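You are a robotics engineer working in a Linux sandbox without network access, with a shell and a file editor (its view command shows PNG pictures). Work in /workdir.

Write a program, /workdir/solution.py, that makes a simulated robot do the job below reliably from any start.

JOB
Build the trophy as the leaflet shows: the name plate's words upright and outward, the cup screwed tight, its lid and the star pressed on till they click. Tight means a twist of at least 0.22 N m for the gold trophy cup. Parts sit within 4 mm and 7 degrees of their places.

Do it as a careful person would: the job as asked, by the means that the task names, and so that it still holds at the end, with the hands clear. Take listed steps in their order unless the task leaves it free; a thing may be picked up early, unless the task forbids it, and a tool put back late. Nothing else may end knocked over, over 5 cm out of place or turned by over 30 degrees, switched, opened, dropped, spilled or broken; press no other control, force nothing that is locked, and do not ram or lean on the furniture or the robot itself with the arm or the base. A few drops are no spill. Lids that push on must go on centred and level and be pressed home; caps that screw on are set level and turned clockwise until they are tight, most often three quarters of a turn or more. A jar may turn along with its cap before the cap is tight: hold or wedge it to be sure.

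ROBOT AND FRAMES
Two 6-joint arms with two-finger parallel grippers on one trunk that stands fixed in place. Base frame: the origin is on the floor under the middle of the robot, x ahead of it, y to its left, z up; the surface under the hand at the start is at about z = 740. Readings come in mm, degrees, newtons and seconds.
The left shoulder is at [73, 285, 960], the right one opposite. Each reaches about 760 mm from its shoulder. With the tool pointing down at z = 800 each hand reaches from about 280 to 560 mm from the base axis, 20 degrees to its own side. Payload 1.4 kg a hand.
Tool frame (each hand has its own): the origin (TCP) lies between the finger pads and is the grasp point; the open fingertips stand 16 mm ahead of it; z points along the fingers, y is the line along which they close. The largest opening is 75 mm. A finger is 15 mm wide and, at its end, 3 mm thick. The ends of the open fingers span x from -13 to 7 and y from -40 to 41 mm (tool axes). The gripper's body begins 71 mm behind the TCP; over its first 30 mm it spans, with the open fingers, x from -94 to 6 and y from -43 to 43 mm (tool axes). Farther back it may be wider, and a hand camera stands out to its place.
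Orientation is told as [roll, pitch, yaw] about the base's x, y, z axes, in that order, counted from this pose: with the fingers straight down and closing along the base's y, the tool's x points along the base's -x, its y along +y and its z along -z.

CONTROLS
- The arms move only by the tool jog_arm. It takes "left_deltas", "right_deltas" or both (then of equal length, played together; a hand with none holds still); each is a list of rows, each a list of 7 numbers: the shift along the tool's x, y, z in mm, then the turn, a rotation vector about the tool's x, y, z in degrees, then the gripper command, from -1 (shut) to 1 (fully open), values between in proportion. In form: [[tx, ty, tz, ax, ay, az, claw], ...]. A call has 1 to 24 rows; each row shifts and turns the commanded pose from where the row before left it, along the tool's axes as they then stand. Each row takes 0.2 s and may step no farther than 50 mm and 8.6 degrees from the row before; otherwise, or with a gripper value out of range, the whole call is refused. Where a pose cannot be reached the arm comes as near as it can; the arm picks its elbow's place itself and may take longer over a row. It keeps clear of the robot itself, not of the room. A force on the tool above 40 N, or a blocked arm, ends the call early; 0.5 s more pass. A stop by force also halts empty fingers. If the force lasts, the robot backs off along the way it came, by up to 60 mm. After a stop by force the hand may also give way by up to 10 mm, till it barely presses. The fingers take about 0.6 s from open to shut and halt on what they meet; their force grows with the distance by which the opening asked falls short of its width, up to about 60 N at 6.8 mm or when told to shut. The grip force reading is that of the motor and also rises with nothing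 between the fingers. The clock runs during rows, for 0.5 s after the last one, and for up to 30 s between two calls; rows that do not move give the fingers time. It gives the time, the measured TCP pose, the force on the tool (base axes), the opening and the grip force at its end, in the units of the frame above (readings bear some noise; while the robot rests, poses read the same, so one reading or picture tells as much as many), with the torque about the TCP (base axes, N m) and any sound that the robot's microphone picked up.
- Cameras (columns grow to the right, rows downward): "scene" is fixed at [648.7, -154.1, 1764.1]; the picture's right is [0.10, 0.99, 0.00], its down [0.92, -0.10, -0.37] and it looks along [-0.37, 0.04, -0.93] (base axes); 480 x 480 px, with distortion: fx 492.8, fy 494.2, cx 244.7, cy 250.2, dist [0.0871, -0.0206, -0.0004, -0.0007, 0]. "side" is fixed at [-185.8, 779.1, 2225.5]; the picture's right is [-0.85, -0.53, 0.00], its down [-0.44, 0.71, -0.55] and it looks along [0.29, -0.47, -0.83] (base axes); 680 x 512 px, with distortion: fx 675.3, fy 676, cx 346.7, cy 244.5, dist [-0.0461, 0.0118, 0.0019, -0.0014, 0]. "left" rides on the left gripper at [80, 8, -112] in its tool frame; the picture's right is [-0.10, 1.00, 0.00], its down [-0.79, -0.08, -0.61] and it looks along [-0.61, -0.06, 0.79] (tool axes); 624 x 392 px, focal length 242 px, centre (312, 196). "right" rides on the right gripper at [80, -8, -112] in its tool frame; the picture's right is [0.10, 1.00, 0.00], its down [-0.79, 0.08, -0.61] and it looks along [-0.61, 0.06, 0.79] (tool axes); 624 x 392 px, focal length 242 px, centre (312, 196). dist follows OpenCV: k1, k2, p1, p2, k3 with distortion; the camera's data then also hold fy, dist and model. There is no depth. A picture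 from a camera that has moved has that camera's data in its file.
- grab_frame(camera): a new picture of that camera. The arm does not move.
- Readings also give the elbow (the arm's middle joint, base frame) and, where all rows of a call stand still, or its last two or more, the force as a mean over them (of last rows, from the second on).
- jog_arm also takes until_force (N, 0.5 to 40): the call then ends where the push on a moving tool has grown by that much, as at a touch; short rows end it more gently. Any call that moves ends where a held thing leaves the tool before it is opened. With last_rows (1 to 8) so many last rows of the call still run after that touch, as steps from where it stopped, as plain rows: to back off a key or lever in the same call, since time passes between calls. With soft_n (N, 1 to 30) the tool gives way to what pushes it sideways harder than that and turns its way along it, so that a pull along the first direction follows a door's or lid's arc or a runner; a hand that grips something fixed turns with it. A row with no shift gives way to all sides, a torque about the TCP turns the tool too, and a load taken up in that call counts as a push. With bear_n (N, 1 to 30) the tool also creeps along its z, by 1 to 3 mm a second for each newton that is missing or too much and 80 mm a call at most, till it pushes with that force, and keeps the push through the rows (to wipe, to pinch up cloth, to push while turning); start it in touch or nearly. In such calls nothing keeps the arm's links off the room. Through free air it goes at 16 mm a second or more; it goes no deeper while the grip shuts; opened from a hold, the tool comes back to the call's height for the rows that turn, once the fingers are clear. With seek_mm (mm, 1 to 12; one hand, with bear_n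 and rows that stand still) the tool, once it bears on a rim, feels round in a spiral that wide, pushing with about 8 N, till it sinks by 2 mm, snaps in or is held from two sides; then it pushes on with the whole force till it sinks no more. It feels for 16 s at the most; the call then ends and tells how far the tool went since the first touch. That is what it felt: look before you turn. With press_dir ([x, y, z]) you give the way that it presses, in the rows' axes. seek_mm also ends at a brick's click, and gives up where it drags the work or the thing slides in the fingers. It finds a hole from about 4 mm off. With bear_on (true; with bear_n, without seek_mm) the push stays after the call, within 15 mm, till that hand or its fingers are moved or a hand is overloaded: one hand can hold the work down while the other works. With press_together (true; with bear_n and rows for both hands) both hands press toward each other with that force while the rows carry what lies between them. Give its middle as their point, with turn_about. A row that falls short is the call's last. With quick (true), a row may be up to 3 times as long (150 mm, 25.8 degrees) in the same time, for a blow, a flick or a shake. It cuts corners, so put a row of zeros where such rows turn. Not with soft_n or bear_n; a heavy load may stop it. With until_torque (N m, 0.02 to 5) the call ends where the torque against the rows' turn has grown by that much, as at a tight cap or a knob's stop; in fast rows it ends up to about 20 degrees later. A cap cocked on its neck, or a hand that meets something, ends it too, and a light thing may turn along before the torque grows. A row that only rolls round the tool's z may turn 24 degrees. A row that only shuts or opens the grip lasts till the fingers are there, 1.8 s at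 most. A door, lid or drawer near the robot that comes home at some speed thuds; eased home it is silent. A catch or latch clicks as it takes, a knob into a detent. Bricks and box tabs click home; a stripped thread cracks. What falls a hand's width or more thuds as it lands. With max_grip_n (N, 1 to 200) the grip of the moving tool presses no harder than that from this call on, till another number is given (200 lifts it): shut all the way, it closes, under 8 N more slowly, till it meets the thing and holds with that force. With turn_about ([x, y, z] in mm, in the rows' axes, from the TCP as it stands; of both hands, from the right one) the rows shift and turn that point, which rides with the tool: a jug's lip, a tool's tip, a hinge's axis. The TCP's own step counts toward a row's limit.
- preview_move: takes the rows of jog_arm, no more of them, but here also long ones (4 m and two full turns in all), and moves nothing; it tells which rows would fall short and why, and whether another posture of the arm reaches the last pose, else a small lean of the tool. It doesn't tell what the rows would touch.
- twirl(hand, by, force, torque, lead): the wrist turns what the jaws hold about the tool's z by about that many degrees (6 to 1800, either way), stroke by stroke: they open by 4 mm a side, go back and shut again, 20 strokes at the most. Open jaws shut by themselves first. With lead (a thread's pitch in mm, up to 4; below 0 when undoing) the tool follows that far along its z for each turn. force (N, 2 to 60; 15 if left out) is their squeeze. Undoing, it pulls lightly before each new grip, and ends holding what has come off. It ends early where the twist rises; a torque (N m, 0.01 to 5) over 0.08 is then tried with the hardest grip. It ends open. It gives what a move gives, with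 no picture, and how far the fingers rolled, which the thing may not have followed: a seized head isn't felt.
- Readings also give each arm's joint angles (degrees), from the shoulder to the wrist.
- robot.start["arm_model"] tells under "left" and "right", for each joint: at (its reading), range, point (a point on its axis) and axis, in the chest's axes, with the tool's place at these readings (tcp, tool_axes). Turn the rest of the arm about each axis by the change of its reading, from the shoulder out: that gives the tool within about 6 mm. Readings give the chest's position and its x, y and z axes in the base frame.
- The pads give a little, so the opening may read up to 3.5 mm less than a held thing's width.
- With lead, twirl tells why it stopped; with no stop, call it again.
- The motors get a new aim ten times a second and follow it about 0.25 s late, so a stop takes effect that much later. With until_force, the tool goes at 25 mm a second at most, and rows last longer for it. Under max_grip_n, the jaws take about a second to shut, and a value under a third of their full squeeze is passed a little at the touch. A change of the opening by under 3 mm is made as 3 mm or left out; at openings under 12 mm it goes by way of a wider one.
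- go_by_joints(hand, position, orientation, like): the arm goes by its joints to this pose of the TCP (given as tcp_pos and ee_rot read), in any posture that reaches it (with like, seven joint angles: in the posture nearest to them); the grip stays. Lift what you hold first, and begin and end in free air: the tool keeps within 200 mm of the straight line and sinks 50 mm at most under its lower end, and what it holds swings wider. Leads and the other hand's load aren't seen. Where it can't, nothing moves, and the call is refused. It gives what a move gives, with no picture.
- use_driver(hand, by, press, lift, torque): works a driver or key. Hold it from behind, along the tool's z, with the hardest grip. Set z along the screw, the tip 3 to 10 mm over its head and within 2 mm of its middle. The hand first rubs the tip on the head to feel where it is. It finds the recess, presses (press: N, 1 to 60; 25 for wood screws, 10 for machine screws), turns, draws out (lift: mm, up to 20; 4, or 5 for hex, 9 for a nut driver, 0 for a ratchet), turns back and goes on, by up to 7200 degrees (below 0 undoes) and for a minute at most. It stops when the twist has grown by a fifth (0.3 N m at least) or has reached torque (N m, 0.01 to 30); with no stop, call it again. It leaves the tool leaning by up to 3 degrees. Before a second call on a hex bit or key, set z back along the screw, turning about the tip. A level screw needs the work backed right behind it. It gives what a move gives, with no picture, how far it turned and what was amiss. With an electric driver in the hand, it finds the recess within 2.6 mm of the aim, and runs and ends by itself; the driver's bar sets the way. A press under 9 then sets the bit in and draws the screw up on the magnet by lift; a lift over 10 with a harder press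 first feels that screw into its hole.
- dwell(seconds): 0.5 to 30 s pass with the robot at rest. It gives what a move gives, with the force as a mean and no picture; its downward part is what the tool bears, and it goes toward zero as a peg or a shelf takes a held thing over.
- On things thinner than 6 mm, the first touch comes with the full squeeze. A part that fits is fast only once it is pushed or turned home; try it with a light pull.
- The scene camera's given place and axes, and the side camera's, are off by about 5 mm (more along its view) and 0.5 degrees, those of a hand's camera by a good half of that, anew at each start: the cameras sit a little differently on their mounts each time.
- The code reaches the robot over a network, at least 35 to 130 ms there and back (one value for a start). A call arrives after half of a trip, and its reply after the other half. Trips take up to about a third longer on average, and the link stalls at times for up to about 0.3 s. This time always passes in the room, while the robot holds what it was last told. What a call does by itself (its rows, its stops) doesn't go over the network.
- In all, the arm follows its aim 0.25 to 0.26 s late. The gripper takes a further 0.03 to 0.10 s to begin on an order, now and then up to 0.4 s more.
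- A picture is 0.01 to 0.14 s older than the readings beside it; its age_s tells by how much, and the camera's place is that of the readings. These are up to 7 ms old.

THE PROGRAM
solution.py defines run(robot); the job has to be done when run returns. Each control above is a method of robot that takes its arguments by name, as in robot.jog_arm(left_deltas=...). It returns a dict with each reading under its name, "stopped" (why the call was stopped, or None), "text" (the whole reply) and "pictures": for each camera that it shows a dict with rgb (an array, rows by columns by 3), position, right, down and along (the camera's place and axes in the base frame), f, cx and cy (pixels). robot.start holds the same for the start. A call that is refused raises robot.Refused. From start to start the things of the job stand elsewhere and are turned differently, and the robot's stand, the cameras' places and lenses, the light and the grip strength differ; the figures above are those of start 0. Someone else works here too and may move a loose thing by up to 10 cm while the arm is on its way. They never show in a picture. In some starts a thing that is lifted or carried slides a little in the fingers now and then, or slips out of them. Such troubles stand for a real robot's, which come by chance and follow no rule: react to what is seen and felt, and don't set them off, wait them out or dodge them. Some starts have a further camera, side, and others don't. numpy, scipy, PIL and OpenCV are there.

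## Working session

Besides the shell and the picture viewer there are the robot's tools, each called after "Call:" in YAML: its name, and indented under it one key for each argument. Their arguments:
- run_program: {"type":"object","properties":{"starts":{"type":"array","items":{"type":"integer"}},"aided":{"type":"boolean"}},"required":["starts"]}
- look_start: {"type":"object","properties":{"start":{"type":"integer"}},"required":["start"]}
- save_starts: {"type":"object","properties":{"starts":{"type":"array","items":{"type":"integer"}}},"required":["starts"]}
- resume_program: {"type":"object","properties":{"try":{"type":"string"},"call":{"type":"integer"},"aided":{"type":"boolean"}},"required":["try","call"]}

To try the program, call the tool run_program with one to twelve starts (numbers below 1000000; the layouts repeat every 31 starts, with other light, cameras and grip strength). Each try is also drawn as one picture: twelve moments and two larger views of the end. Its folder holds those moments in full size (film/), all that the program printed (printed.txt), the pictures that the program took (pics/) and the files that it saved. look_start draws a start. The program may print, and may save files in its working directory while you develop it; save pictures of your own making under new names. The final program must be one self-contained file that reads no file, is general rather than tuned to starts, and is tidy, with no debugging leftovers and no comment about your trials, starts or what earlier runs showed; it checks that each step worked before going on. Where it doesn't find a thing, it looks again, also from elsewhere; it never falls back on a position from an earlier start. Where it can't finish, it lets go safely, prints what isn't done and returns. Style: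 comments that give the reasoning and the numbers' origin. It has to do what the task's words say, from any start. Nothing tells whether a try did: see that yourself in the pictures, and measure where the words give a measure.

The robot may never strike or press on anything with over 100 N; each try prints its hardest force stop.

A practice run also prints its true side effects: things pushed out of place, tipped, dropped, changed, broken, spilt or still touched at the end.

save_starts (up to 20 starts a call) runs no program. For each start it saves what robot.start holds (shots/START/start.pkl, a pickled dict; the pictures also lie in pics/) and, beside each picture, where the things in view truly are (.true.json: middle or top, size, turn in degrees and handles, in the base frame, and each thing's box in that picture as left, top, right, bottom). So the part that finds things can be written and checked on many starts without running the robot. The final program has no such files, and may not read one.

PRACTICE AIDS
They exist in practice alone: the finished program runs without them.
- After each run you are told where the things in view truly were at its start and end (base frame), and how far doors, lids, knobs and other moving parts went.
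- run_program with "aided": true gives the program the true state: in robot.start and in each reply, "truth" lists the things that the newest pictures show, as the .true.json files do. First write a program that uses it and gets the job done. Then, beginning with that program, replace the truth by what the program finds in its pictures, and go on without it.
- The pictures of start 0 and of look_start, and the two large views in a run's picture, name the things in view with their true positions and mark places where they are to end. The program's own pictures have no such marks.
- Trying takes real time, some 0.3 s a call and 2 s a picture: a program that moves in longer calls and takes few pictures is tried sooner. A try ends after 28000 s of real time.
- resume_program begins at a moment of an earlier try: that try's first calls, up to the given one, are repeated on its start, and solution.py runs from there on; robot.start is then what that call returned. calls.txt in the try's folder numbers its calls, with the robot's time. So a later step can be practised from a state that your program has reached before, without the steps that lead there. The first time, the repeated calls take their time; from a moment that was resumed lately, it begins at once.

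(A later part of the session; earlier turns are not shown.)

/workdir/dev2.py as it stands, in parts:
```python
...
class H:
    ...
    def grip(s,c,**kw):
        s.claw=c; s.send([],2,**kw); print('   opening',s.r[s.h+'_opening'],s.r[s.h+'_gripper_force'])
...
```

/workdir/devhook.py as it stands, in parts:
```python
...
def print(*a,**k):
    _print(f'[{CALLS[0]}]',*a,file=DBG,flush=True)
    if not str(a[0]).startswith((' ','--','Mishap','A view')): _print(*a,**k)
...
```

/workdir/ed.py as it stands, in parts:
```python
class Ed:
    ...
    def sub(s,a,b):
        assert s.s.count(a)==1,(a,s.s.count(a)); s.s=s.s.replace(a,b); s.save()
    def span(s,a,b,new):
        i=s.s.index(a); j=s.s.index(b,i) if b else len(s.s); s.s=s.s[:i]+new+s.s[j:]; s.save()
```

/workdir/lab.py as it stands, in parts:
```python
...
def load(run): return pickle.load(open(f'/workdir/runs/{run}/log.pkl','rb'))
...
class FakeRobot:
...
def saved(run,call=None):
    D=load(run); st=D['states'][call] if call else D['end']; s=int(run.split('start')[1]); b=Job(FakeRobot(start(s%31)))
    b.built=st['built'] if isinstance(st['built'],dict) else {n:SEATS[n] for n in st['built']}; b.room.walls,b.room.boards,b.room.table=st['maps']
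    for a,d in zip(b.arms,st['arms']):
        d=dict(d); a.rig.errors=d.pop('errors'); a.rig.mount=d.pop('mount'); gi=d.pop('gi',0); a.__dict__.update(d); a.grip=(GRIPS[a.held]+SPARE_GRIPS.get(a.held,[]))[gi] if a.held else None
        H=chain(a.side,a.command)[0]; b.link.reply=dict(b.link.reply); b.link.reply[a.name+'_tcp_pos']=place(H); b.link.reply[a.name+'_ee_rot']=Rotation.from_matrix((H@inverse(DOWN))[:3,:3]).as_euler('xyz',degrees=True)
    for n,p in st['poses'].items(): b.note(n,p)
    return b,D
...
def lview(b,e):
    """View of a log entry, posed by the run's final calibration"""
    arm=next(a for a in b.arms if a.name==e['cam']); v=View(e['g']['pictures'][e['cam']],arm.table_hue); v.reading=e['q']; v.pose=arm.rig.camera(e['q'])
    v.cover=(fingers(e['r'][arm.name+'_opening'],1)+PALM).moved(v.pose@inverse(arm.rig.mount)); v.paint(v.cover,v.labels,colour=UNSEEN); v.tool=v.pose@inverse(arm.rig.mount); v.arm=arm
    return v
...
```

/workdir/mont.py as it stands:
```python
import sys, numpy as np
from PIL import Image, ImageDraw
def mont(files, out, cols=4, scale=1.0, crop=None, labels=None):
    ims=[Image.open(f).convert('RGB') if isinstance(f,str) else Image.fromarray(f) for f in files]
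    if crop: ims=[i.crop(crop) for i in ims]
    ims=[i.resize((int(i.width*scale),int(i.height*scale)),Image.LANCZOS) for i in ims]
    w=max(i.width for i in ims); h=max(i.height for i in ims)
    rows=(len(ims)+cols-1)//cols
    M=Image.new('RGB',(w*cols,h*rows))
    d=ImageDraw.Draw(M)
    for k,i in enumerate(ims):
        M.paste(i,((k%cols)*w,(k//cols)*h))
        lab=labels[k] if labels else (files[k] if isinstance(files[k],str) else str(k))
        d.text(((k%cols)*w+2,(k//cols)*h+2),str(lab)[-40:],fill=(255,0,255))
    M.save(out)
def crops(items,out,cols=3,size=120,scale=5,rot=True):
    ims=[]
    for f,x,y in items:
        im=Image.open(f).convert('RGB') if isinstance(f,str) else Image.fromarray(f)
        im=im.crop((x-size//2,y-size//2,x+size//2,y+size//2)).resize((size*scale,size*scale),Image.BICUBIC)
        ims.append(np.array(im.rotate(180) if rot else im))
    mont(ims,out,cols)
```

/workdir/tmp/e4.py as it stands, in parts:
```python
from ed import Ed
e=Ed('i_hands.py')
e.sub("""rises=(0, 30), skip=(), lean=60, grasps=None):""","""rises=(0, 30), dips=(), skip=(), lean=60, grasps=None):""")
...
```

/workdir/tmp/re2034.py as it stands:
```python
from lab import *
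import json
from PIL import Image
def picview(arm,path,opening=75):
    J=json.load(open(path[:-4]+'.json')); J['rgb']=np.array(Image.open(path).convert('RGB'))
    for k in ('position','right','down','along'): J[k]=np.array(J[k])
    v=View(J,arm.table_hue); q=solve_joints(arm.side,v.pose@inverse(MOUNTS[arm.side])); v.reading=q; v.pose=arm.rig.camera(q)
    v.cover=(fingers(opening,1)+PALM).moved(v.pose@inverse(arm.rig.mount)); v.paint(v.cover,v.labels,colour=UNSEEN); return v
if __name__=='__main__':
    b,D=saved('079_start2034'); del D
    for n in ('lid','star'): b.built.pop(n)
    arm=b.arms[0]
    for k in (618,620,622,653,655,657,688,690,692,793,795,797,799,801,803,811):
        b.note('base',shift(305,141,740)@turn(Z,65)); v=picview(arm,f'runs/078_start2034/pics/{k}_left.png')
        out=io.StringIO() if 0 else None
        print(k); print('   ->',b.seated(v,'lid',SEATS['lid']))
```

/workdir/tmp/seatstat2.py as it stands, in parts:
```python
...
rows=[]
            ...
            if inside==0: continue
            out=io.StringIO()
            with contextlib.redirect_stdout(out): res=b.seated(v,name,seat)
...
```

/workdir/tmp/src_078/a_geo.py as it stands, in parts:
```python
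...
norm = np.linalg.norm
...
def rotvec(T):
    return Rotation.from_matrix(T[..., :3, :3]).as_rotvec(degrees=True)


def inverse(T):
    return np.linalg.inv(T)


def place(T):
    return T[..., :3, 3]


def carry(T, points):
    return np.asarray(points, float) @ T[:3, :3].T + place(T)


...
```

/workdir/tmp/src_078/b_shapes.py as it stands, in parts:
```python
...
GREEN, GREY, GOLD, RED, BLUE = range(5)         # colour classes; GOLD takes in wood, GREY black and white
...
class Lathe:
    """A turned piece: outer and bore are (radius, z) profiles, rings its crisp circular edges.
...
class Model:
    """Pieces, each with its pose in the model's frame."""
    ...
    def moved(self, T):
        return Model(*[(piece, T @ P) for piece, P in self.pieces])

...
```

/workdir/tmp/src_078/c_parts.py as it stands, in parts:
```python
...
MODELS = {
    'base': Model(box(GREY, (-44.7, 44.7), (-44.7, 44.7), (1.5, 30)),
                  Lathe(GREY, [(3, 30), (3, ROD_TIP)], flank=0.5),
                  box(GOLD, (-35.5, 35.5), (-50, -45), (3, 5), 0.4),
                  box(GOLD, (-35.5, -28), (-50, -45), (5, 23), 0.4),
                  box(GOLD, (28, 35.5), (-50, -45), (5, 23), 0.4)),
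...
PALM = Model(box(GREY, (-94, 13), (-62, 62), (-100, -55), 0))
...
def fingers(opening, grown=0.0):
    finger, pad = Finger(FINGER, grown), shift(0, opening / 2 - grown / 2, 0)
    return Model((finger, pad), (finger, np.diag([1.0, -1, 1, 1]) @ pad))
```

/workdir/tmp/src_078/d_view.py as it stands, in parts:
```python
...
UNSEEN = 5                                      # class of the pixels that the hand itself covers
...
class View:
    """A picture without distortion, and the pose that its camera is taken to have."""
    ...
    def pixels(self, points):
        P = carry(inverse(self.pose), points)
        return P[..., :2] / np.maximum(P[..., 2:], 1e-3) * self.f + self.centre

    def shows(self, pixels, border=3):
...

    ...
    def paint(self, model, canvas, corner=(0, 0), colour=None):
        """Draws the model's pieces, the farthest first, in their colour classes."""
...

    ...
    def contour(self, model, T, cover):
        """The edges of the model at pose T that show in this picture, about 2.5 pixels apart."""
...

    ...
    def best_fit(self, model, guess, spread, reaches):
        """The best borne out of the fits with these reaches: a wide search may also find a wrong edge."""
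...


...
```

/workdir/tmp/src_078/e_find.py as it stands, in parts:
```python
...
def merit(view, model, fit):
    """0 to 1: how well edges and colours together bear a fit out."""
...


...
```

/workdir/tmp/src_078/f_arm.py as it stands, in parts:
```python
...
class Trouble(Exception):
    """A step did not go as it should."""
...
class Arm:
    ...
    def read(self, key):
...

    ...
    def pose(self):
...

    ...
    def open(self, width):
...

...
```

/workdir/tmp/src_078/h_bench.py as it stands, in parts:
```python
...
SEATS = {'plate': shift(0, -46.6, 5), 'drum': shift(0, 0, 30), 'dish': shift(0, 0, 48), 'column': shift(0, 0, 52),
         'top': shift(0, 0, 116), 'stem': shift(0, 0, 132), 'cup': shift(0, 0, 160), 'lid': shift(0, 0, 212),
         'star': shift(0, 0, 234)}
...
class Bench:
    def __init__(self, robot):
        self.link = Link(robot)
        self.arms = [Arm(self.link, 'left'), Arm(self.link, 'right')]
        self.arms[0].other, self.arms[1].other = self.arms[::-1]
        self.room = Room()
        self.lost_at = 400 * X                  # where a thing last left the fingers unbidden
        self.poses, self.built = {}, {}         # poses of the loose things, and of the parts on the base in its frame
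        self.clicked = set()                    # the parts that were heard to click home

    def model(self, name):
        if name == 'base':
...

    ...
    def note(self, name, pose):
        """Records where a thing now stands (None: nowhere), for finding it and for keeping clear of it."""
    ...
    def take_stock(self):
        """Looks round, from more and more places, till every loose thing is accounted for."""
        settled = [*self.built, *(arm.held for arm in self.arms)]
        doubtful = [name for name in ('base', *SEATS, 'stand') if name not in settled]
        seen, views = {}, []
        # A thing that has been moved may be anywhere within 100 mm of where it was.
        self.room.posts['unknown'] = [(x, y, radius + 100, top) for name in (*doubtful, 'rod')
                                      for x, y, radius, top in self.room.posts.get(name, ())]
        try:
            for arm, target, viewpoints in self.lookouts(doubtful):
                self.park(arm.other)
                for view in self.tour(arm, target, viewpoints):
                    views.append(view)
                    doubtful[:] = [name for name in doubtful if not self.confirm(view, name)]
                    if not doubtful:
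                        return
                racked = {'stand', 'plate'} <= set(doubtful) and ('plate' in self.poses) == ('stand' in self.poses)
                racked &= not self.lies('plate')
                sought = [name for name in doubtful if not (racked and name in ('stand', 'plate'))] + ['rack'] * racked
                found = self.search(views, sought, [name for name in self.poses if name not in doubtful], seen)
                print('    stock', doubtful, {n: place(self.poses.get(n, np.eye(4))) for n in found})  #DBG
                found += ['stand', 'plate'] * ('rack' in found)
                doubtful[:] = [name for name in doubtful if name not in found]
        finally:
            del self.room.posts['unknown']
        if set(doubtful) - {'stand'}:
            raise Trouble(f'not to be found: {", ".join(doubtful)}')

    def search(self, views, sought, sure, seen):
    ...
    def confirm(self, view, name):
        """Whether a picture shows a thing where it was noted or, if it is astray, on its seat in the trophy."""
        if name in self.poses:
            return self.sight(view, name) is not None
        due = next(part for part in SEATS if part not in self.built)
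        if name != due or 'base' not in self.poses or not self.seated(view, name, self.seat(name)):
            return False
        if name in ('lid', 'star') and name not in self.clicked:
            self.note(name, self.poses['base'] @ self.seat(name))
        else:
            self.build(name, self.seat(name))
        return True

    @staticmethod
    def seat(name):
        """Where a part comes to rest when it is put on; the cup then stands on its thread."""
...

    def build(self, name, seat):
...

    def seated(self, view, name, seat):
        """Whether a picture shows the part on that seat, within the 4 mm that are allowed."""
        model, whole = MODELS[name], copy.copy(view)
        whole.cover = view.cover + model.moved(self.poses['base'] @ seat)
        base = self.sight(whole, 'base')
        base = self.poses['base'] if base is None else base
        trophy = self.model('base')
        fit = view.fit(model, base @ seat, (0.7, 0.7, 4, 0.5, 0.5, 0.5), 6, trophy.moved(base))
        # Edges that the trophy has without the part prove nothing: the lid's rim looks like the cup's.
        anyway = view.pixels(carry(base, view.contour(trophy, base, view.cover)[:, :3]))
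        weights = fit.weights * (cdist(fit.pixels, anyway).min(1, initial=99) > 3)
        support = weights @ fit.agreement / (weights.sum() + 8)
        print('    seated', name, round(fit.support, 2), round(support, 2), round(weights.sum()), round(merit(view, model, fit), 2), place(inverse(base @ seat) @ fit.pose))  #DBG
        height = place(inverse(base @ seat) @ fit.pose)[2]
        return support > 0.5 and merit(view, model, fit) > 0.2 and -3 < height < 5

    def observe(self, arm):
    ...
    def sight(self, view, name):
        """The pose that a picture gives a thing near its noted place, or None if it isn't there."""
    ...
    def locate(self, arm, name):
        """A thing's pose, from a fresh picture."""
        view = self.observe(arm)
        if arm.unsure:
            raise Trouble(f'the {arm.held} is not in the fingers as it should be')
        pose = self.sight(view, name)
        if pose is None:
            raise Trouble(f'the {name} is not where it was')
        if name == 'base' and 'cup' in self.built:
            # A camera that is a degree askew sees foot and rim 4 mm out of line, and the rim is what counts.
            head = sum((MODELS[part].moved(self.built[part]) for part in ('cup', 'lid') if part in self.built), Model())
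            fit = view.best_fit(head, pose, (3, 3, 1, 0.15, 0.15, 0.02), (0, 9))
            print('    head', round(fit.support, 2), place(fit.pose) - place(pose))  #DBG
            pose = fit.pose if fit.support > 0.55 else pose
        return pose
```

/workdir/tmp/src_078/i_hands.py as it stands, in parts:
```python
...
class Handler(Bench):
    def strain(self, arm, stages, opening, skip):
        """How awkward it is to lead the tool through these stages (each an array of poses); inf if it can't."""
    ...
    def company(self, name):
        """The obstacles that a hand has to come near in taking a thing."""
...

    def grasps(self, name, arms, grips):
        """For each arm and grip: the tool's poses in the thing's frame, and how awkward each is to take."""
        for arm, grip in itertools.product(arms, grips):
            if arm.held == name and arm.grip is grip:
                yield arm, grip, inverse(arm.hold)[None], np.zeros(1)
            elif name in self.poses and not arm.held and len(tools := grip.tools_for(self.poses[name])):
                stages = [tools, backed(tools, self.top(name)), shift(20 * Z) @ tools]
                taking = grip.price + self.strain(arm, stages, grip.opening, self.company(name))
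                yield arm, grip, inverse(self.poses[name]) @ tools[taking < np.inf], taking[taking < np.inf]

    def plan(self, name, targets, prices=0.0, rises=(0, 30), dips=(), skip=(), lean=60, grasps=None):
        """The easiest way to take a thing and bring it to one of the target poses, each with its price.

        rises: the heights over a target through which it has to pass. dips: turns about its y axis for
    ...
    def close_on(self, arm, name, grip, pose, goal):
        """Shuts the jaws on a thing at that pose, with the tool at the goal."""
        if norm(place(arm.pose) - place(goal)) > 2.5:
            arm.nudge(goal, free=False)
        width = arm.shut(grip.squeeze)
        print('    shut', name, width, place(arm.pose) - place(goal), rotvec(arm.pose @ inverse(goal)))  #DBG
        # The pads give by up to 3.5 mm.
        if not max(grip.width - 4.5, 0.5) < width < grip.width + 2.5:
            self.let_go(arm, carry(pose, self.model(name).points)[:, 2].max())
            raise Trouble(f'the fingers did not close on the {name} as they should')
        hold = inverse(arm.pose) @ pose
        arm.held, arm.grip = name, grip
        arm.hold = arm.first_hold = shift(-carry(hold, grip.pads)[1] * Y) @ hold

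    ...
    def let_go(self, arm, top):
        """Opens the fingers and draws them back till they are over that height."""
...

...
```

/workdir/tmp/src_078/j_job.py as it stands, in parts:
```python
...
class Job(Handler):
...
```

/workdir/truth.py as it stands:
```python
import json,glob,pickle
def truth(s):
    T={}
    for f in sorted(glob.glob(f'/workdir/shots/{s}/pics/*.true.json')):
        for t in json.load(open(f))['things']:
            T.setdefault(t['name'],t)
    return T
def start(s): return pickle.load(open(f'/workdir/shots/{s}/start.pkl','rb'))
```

```bash
cd /workdir && export OMP_NUM_THREADS=1 OPENBLAS_NUM_THREADS=1; python - <<'EOF'
s=open('tmp/seatstat2.py').read()
a=s.index("            out=io.StringIO()"); z=s.index("    del D")
s=s[:a]+"            rows.append(dict(run=run,call=e['call'],label=label,pic=e['g']['pictures'][e['cam']],hue=v.table_hue,pose=v.pose,tool=v.tool,opening=e['r'][e['cam']+'_opening'],P=P,inside=inside))\n"+s[z:]
open('tmp/seatcache.py','w').write(s)
EOF
R=($(ls -d runs/07[0-9]_*/log.pkl | cut -d/ -f2)); echo ${#R[@]}; timeout 500 python tmp/seatcache.py tmp/sc1.pkl ${R[@]:0:16} 2>&1 | tail -3 &  timeout 500 python tmp/seatcache.py tmp/sc2.pkl ${R[@]:16} 2>&1 | tail -3; wait; ls -la tmp/sc?.pkl
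cat > tmp/lidtest.py <<'EOF'
from lab import *
import io,contextlib
R=pickle.load(open('tmp/sc1.pkl','rb'))+pickle.load(open('tmp/sc2.pkl','rb'))
b=Job(FakeRobot(start(0))); b.built={n:SEATS[n] for n in list(SEATS)[:7]}
out=[]
for r in R:
    v=View(r['pic'],r['hue']); v.pose=r['pose']; v.cover=(fingers(r['opening'],1)+PALM).moved(r['tool']); v.paint(v.cover,v.labels,colour=UNSEEN)
    b.note('base',r['P']); s=io.StringIO()
    with contextlib.redirect_stdout(s): res=b.seated(v,'lid',SEATS['lid'])
    l=[x for x in s.getvalue().split('\n') if 'seated' in x]; l=l[0].split() if l else [0]*6
    out.append((r['label'],res,float(l[3]),float(l[4]),r['inside'],norm(place(v.pose)-place(r['P']@SEATS['lid']))))
O=np.array(out,float); pos,neg=O[O[:,0]==1],O[O[:,0]==0]
print('neg',len(neg),'FP',neg[:,1].sum(),'top neg',np.sort(neg[:,2])[-10:])
print('pos',len(pos),'TP',pos[:,1].sum(),'inside',(pos[:,4]>.9).sum(),'TP inside',pos[pos[:,4]>.9,1].sum(),'supports',np.percentile(pos[pos[:,4]>.9,2],[10,25,50,75]))
pickle.dump(O,open('tmp/lidO.pkl','wb'))
EOF
python tmp/lidtest.py
```

```text
62
-rw-r--r-- 1 agent agent 130052774 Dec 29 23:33 tmp/sc1.pkl
-rw-r--r-- 1 agent agent 217488140 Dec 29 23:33 tmp/sc2.pkl
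neg 270 FP 59.0 top neg [0.65 0.66 0.66 0.66 0.66 0.67 0.67 0.67 0.71 0.71]
pos 203 TP 126.0 inside 152 TP inside 94.0 supports [0.   0.26 0.67 0.75]
```

```bash
cd /workdir && export OMP_NUM_THREADS=1 OPENBLAS_NUM_THREADS=1; cat > tmp/lidtest2.py <<'EOF'
from lab import *
import io,contextlib
R=pickle.load(open('tmp/sc1.pkl','rb'))+pickle.load(open('tmp/sc2.pkl','rb'))
b=Job(FakeRobot(start(0))); b.built={n:SEATS[n] for n in list(SEATS)[:7]}
out=[]; seat=SEATS['lid']; model=MODELS['lid']
for r in R:
    view=View(r['pic'],r['hue']); view.pose=r['pose']; view.cover=(fingers(r['opening'],1)+PALM).moved(r['tool']); view.paint(view.cover,view.labels,colour=UNSEEN)
    b.note('base',r['P'])
    whole=copy.copy(view); whole.cover=view.cover+model.moved(r['P']@seat)
    with contextlib.redirect_stdout(io.StringIO()): base=b.sight(whole,'base')
    based=base is not None; base=b.poses['base'] if base is None else base; trophy=b.model('base')
    fit=view.fit(model,base@seat,(0.7,0.7,4,.5,.5,.5),6,trophy.moved(base))
    def sup(anyway,k=8):
        w=fit.weights*(cdist(fit.pixels,anyway).min(1,initial=99)>3); return w@fit.agreement/(w.sum()+k), w.sum()
    px=lambda M,T:view.pixels(carry(T,view.contour(M,T,view.cover)[:,:3]))
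    A=px(trophy,base); B=px(trophy,fit.pose@inverse(seat))
    cup=MODELS['cup'].moved(SEATS['cup']); cf=view.best_fit(cup,base,(3,3,1,.15,.15,.02),(0,9)); C=px(cup,cf.pose)
    rim=Model(Lathe(GOLD,[(28,6),(28,8.8)],(),[(28,6),(28,8.8)])); Dd=px(rim,fit.pose)
    off=place(inverse(base@seat)@fit.pose)
    ok=merit(view,model,fit)>.2 and -3<off[2]<5
    out.append((r['label'],ok,r['inside'],norm(place(view.pose)-place(r['P']@seat)),*sup(A),*sup(np.vstack([A,B])),*sup(np.vstack([A,C])),*sup(np.vstack([A,Dd])),*sup(np.vstack([A,B,C])),*off))
O=np.array(out,float); pickle.dump(O,open('tmp/lidO.pkl','wb')); pos,neg=O[O[:,0]==1],O[O[:,0]==0]
for k,n in zip((4,6,8,10,12),('A','AB','AC','AD','ABC')):
    print(n,'topneg',np.sort(neg[:,k]*neg[:,1])[-8:],'inside',np.sort((neg[:,k]*neg[:,1])[neg[:,2]>.9])[-4:],'TP@.5',((pos[:,k]>.5)*pos[:,1]).sum(),'TP@.4',((pos[:,k]>.4)*pos[:,1]).sum(),'inside',((pos[:,k]>.5)*pos[:,1]*(pos[:,2]>.9)).sum())
EOF
python tmp/lidtest2.py
```

```text
A topneg [0.66 0.66 0.66 0.67 0.67 0.67 0.71 0.71] inside [0.67 0.67 0.71 0.71] TP@.5 126.0 TP@.4 129.0 inside 94.0
AB topneg [0.63 0.63 0.63 0.64 0.64 0.68 0.68 0.69] inside [0.64 0.64 0.68 0.68] TP@.5 124.0 TP@.4 127.0 inside 92.0
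AC topneg [0.41 0.41 0.42 0.42 0.42 0.42 0.42 0.43] inside [0.42 0.42 0.42 0.43] TP@.5 122.0 TP@.4 125.0 inside 91.0
AD topneg [0.41 0.41 0.42 0.42 0.42 0.42 0.43 0.44] inside [0.42 0.42 0.43 0.44] TP@.5 102.0 TP@.4 106.0 inside 89.0
ABC topneg [0.41 0.41 0.41 0.42 0.42 0.42 0.42 0.44] inside [0.42 0.42 0.42 0.44] TP@.5 121.0 TP@.4 126.0 inside 90.0
```

```bash
cd /workdir && export OMP_NUM_THREADS=1 OPENBLAS_NUM_THREADS=1; python - <<'EOF'
from ed import Ed
e=Ed('h_bench.py')
e.sub("""        anyway = view.pixels(carry(base, view.contour(trophy, base, view.cover)[:, :3]))
        weights = fit.weights * (cdist(fit.pixels, anyway).min(1, initial=99) > 3)
""","""        anyway = [carry(T, view.contour(trophy, T, view.cover)[:, :3]) for T in (base, self.by_head(view, base, 0))]
        weights = fit.weights * (cdist(fit.pixels, view.pixels(np.vstack(anyway))).min(1, initial=99) > 3)
""")
e.sub("""        model, whole = MODELS[name], copy.copy(view)
""","""        model, whole = MODELS[name], copy.copy(view)
        if not view.shows(view.pixels(carry(self.poses['base'] @ seat, model.middle)), -10):
            return False
""")
e.span("        if name == 'base' and 'cup' in self.built:\n            # A camera that",None,'''        return self.by_head(view, pose, 0.55) if name == 'base' else pose

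    def by_head(self, view, base, least):
        """The base's pose by the cup and lid on it, if their fit has at least that support.

        A camera that is a degree askew sees foot and rim 4 mm out of line, and the rim is what counts.
        """
        if 'cup' not in self.built:
            return base
        head = sum((MODELS[part].moved(self.built[part]) for part in ('cup', 'lid') if part in self.built), Model())
        fit = view.best_fit(head, base, (3, 3, 1, 0.15, 0.15, 0.02), (0, 9))
        print('    head', round(fit.support, 2), place(fit.pose) - place(base))  #DBG
        return fit.pose if fit.support > least else base
''')
e.sub("""        self.clicked = set()                    # the parts that were heard to click home
""","""        self.clicked = set()                    # the parts that were heard to click home
        self.misses = []                        # the tool's poses at grips that have failed
""")
e.sub("""        if name in ('lid', 'star') and name not in self.clicked:
            self.note(name, self.poses['base'] @ self.seat(name))
        else:
            self.build(name, self.seat(name))
        return True
""","""        pose = self.poses['base'] @ self.seat(name)
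        if name in self.clicked or name not in ('lid', 'star'):
            self.build(name, self.seat(name))
        # These two have to be taken again to be pressed home. If the fingers met nothing there, the picture errs.
        elif all(norm(place(miss) - place(pose)) > 45 for miss in self.misses):
            self.note(name, pose)
        return name in self.built or name in self.poses
""")
e.sub("""        if set(doubtful) - {'stand'}:
            raise""","""        if set(doubtful) - {'stand'}:
            self.misses.clear()
            raise""")
e=Ed('i_hands.py')
e.sub("""                taking = grip.price + self.strain(arm, stages, grip.opening, self.company(name))
""","""                taking = grip.price + self.strain(arm, stages, grip.opening, self.company(name))
                # A grip that has failed may well fail again, and so may those within about 30 mm and degrees of it.
                for miss in self.misses:
                    apart = norm(place(tools) - place(miss), axis=1) + norm(rotvec(tools @ inverse(miss)), axis=1)
                    taking += 6 * np.exp(-apart / 30)
""")
e.sub("""            self.let_go(arm, carry(pose, self.model(name).points)[:, 2].max())
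            raise Trouble(f'the fingers did not""","""            self.misses.append(goal)
            self.let_go(arm, carry(pose, self.model(name).points)[:, 2].max())
            raise Trouble(f'the fingers did not""")
EOF
python tmp/lidtest.py; python tmp/re2034.py 2>&1 | grep -v "sight base\|head" | tr '\n' ' ' | sed 's/\(True\|False\)/\1\n/g' | cut -c1-120
```

```text
neg 270 FP 0.0 top neg [0.39 0.4  0.41 0.41 0.41 0.42 0.42 0.42 0.42 0.43]
pos 203 TP 105.0 inside 152 TP inside 91.0 supports [0.   0.24 0.63 0.7 ]
618     seated lid 0.66 0.17 39 0.78 [-0.17 -0.52 -3.47]    -> False
 620     seated lid 0.56 0.2 40 0.73 [-0.39  0.18 -3.06]    -> False
 622    -> False
 653     seated lid 0.65 0.13 32 0.77 [ 0.01 -0.41 -3.18]    -> False
 655     seated lid 0.54 0.13 42 0.72 [-0.45  0.13 -3.14]    -> False
 657    -> False
 688     seated lid 0.64 0.14 32 0.76 [-0.   -0.43 -3.2 ]    -> False
 690     seated lid 0.34 0.13 26 0.54 [ 0.25  0.32 -4.73]    -> False
 692    -> False
 793     seated lid 0.66 0.24 34 0.78 [ 0.04 -0.43 -3.15]    -> False
 795     seated lid 0.52 0.15 44 0.7 [-0.29  0.3  -3.02]    -> False
 797    -> False
 799    -> False
 801     seated lid 0.45 0.0 0 0.6 [ 0.06 -0.41 -1.07]    -> False
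 803    -> False
 811     seated lid 0.65 0.16 34 0.76 [-0.06 -0.53 -3.51]    -> False
 
```

```bash
cd /workdir && python -c "
from mont import mont
mont(['runs/078_start2016/pics/%s_right.png'%k for k in (291,305,308,319,334,339,353,358,372,382,387,451)],'tmp/m.png',3)"; sed -n 268,290p runs/078_start2016/calls.txt | tr '\n' ' ';  ls runs/078_start2016/pics | grep png | awk -F_ '$1>230 && $1<292' | tr '\n' ' '
```

```text
268 433.4 s jog_arm 269 435.2 s jog_arm 270 435.3 s grab_frame 271 437.2 s jog_arm 272 441.0 s jog_arm 273 441.0 s grab_frame 274 442.1 s jog_arm 275 443.2 s jog_arm 276 444.4 s jog_arm 277 445.8 s jog_arm 278 447.8 s jog_arm 279 449.2 s jog_arm 280 449.9 s jog_arm 281 451.3 s jog_arm 282 452.9 s jog_arm 283 452.9 s grab_frame 284 454.3 s go_by_joints 285 455.2 s jog_arm 286 456.0 s go_by_joints 287 457.6 s jog_arm 288 463.0 s jog_arm 289 467.6 s jog_arm 290 472.4 s jog_arm 232_right.png 241_right.png 245_right.png 248_right.png 250_right.png 261_right.png 264_right.png 273_right.png 276_right.png 280_right.png 291_right.png 
```

View /workdir/tmp/m.png

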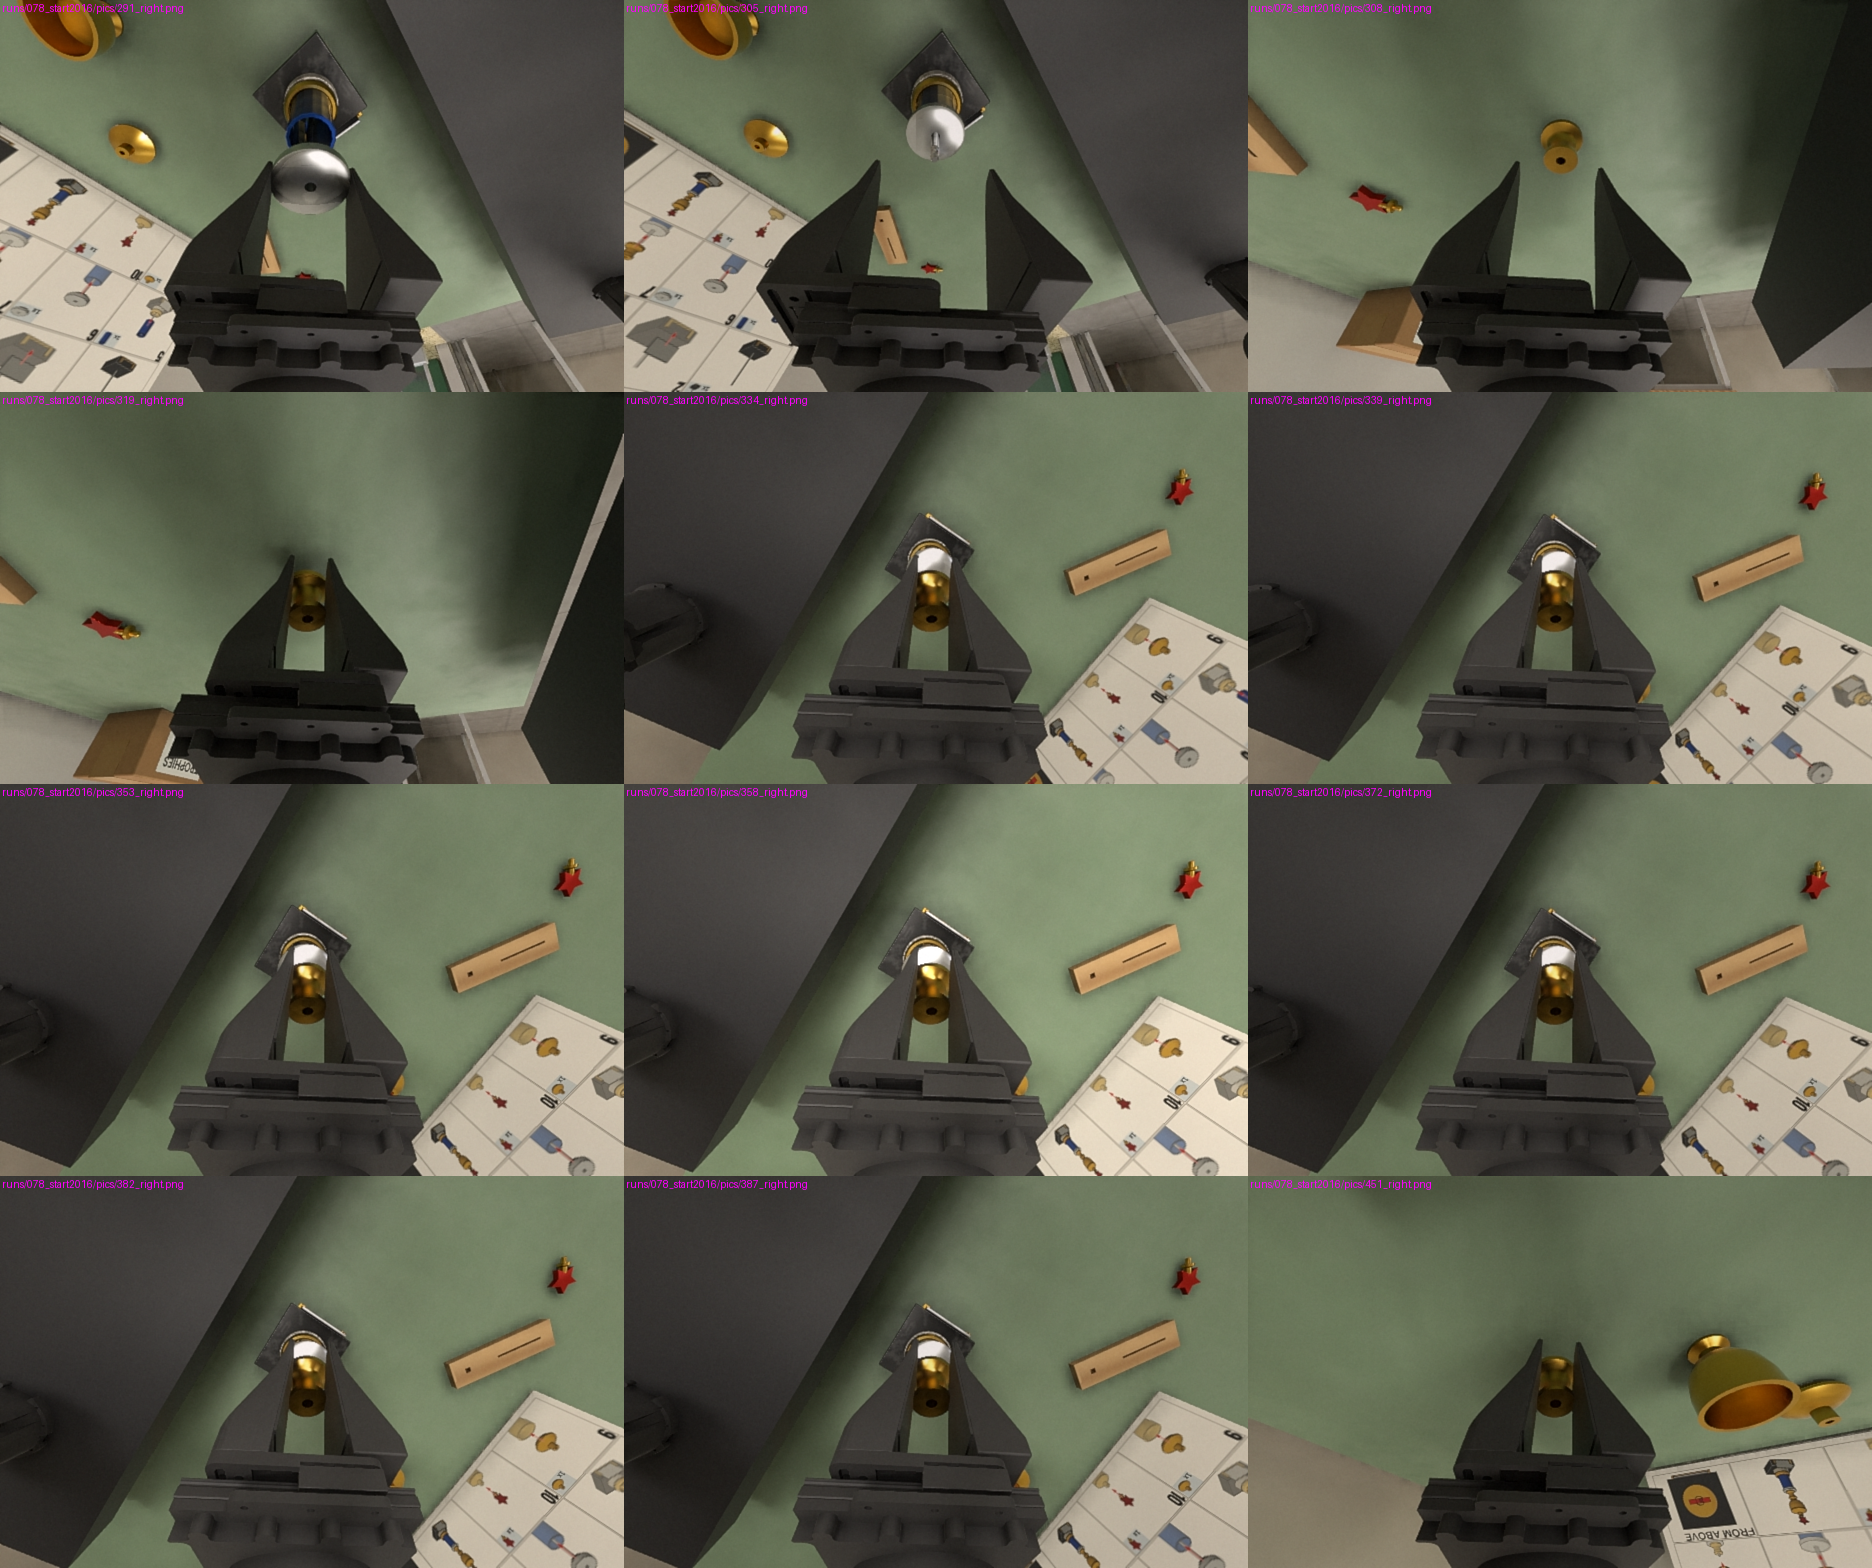

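```bash
cd /workdir && export OMP_NUM_THREADS=1 OPENBLAS_NUM_THREADS=1; cat > tmp/reltest.py <<'EOF'
from lab import *
import io,contextlib
for run in sys.argv[1:]:
    try: b,D=saved(run)
    except Exception as ex: continue
    L=[e for e in D['log'] if e['cam']!='scene']; seats=dict(b.built); out=[]
    for n in list(b.poses): b.note(n,None)
    for e,nx in zip(L,L[1:]+[None]):
        new=[n for n in (nx['built'] if nx else seats) if n not in e['built']]
        if len(new)!=1 or 'base' not in e['poses']: continue
        name=new[0]; b.built={n:seats.get(n,SEATS[n]) for n in e['built']}; b.note('base',e['poses']['base']); v=lview(b,e)
        seat=b.seat(name) if name!='star' else seats['star']; s=io.StringIO()
        with contextlib.redirect_stdout(s): res=b.seated(v,name,seat)
        l=[x for x in s.getvalue().split('\n') if 'seated' in x]
        print(run,name,bool(res),l[0].split()[3] if l else 'out',v.pixels(carry(b.poses['base']@seat,MODELS[name].middle)).round())
    del D
EOF
R=($(ls -d runs/07[0-9]_*/log.pkl | cut -d/ -f2)); timeout 550 python tmp/reltest.py ${R[@]:0:31} > tmp/rel1.txt 2>&1 & timeout 550 python tmp/reltest.py ${R[@]:31} > tmp/rel2.txt 2>&1; wait; cat tmp/rel?.txt | awk '{print $2,$3}' | sort | uniq -c; grep -h False tmp/rel?.txt | head -30; grep -h " lid \| star " tmp/rel?.txt | awk '{print $2,$4}' | sort | awk '{a[$1]=a[$1]" "$2} END{for(k in a) print k,a[k]}'
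```

```text
     34 column True
     33 cup True
     35 dish True
     36 drum True
     33 lid True
      3 plate False
     42 plate True
     32 star True
     34 stem True
     34 top True
070_start3 plate False out [326. -12.]
071_start224 plate False out [292. -18.]
076_start7 plate False out [303. -13.]
star  0.54 0.56 0.6 0.6 0.62 0.62 0.63 0.64 0.64 0.65 0.65 0.66 0.66 0.66 0.67 0.67 0.68 0.68 0.68 0.69 0.69 0.69 0.69 0.69 0.7 0.7 0.7 0.7 0.71 0.71 0.71 0.72
lid  0.53 0.56 0.58 0.59 0.6 0.61 0.61 0.63 0.64 0.64 0.65 0.65 0.65 0.66 0.66 0.66 0.66 0.67 0.68 0.68 0.69 0.69 0.69 0.7 0.7 0.72 0.72 0.74 0.74 0.78 0.79 0.8 0.82
```

```bash
cd /workdir && export OMP_NUM_THREADS=1 OPENBLAS_NUM_THREADS=1; python - <<'EOF'
from ed import Ed
e=Ed('h_bench.py')
e.sub("""        if not view.shows(view.pixels(carry(self.poses['base'] @ seat, model.middle)), -10):
            return False
""","")
EOF
python tmp/lidtest.py; python tmp/re2034.py 2>&1 | grep -v "sight base\|head" | tr '\n' ' ' | sed 's/\(True\|False\)/\1\n/g' | cut -c1-120
```

```text
neg 270 FP 0.0 top neg [0.4  0.41 0.41 0.41 0.41 0.42 0.42 0.42 0.42 0.43]
pos 203 TP 122.0 inside 152 TP inside 91.0 supports [0.   0.24 0.63 0.7 ]
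618     seated lid 0.66 0.17 39 0.78 [-0.17 -0.52 -3.47]    -> False
 620     seated lid 0.56 0.2 40 0.73 [-0.39  0.18 -3.06]    -> False
 622     seated lid 0.7 0.11 1 0.76 [2.81 1.23 2.59]    -> False
 653     seated lid 0.65 0.13 32 0.77 [ 0.01 -0.41 -3.18]    -> False
 655     seated lid 0.54 0.13 42 0.72 [-0.45  0.13 -3.14]    -> False
 657     seated lid 0.85 0.27 3 0.85 [2.77 1.11 2.32]    -> False
 688     seated lid 0.64 0.14 32 0.76 [-0.   -0.43 -3.2 ]    -> False
 690     seated lid 0.34 0.13 26 0.54 [ 0.25  0.32 -4.73]    -> False
 692     seated lid 0.73 0.27 3 0.77 [2.84 1.2  2.21]    -> False
 793     seated lid 0.66 0.24 34 0.78 [ 0.04 -0.43 -3.15]    -> False
 795     seated lid 0.52 0.15 44 0.7 [-0.29  0.3  -3.02]    -> False
 797     seated lid 0.76 0.26 3 0.8 [3.05 1.23 2.33]    -> False
 799     seated lid 0.38 0.05 20 0.57 [ 0.06  0.68 -1.87]    -> False
 801     seated lid 0.45 0.0 0 0.6 [ 0.06 -0.41 -1.07]    -> False
 803     seated lid 0.0 0.0 1 0.0 [-0.  0.  0.]    -> False
 811     seated lid 0.65 0.16 34 0.76 [-0.06 -0.53 -3.51]    -> False
 
```

```bash
cd /workdir && export OMP_NUM_THREADS=1 OPENBLAS_NUM_THREADS=1; python - <<'EOF'
from ed import Ed
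e=Ed('h_bench.py')
e.sub("""        return support > 0.5 and merit(view, model, fit) > 0.2 and -3 < height < 5
""","""        # A part that was heard to click needs less proof.
        return support > (0.35 if name in self.clicked else 0.5) and merit(view, model, fit) > 0.2 and -3 < height < 5
""")
EOF
sed -n '/def confirm/,/def observe/p' src/h_bench.py; python dry.py 0 8 | cut -c1-100; python build.py x7.py
```

```text
    def confirm(self, view, name):
        """Whether a picture shows a thing where it was noted or, if it is astray, on its seat in the trophy."""
        if name in self.poses:
            return self.sight(view, name) is not None
        due = next(part for part in SEATS if part not in self.built)
        if name != due or 'base' not in self.poses or not self.seated(view, name, self.seat(name)):
            return False
        pose = self.poses['base'] @ self.seat(name)
        if name in self.clicked or name not in ('lid', 'star'):
            self.build(name, self.seat(name))
        # These two have to be taken again to be pressed home. If the fingers met nothing there, the picture errs.
        elif all(norm(place(miss) - place(pose)) > 45 for miss in self.misses):
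            self.note(name, pose)
        return name in self.built or name in self.poses

    @staticmethod
    def seat(name):
        """Where a part comes to rest when it is put on; the cup then stands on its thread."""
        return shift(THREAD * (name == 'cup') * Z) @ SEATS[name]

    def build(self, name, seat):
        self.built[name] = seat
        self.note(name, None)
        self.note('base', self.poses['base'])

    def seated(self, view, name, seat):
        """Whether a picture shows the part on that seat, within the 4 mm that are allowed."""
        model, whole = MODELS[name], copy.copy(view)
        whole.cover = view.cover + model.moved(self.poses['base'] @ seat)
        base = self.sight(whole, 'base')
        base = self.poses['base'] if base is None else base
        trophy = self.model('base')
        fit = view.fit(model, base @ seat, (0.7, 0.7, 4, 0.5, 0.5, 0.5), 6, trophy.moved(base))
        # Edges that the trophy has without the part prove nothing: the lid's rim looks like the cup's.
        anyway = [carry(T, view.contour(trophy, T, view.cover)[:, :3]) for T in (base, self.by_head(view, base, 0))]
        weights = fit.weights * (cdist(fit.pixels, view.pixels(np.vstack(anyway))).min(1, initial=99) > 3)
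        support = weights @ fit.agreement / (weights.sum() + 8)
        print('    seated', name, round(fit.support, 2), round(support, 2), round(weights.sum()), round(merit(view, model, fit), 2), place(inverse(base @ seat) @ fit.pose))  #DBG
        height = place(inverse(base @ seat) @ fit.pose)[2]
        # A part that was heard to click needs less proof.
        return support > (0.35 if name in self.clicked else 0.5) and merit(view, model, fit) > 0.2 and -3 < height < 5

    def observe(self, arm):
0 ok 6s moves 1 worst (1.3, 'cup') own (7, 'star', 'travel<hand_over') gap (12, 'column', 'settle<pr
1 ok 5s moves 1 worst (1.3, 'star') own (15, 'dish', 'travel<bring') gap (12, 'column', 'settle<pres
2 ok 6s moves 1 worst (1.0, 'star') own (11, 'name', 'lead<slot_plate') gap (5, 'star', 'fetch<hand_
3 ok 9s moves 5 worst (0.8, 'star') own (36, 'name', 'withdraw<let_go') gap (13, 'column', 'settle<p
4 ok 6s moves 2 worst (3.3, 'stem') own (15, 'column', 'fetch<bring') gap (12, 'column', 'settle<pre
5 ok 7s moves 4 worst (0.8, 'star') own (32, 'lid', 'travel<visit') gap (8, 'name', 'fetch<insert_pl
6 ok 7s moves 4 worst (0.8, 'star') own (7, 'name', 'withdraw<let_go') gap (12, 'column', 'settle<pr
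7 ok 6s moves 3 worst (1.0, 'column') own (4, 'top', 'travel<fetch') gap (12, 'name', 'fetch<insert_
```

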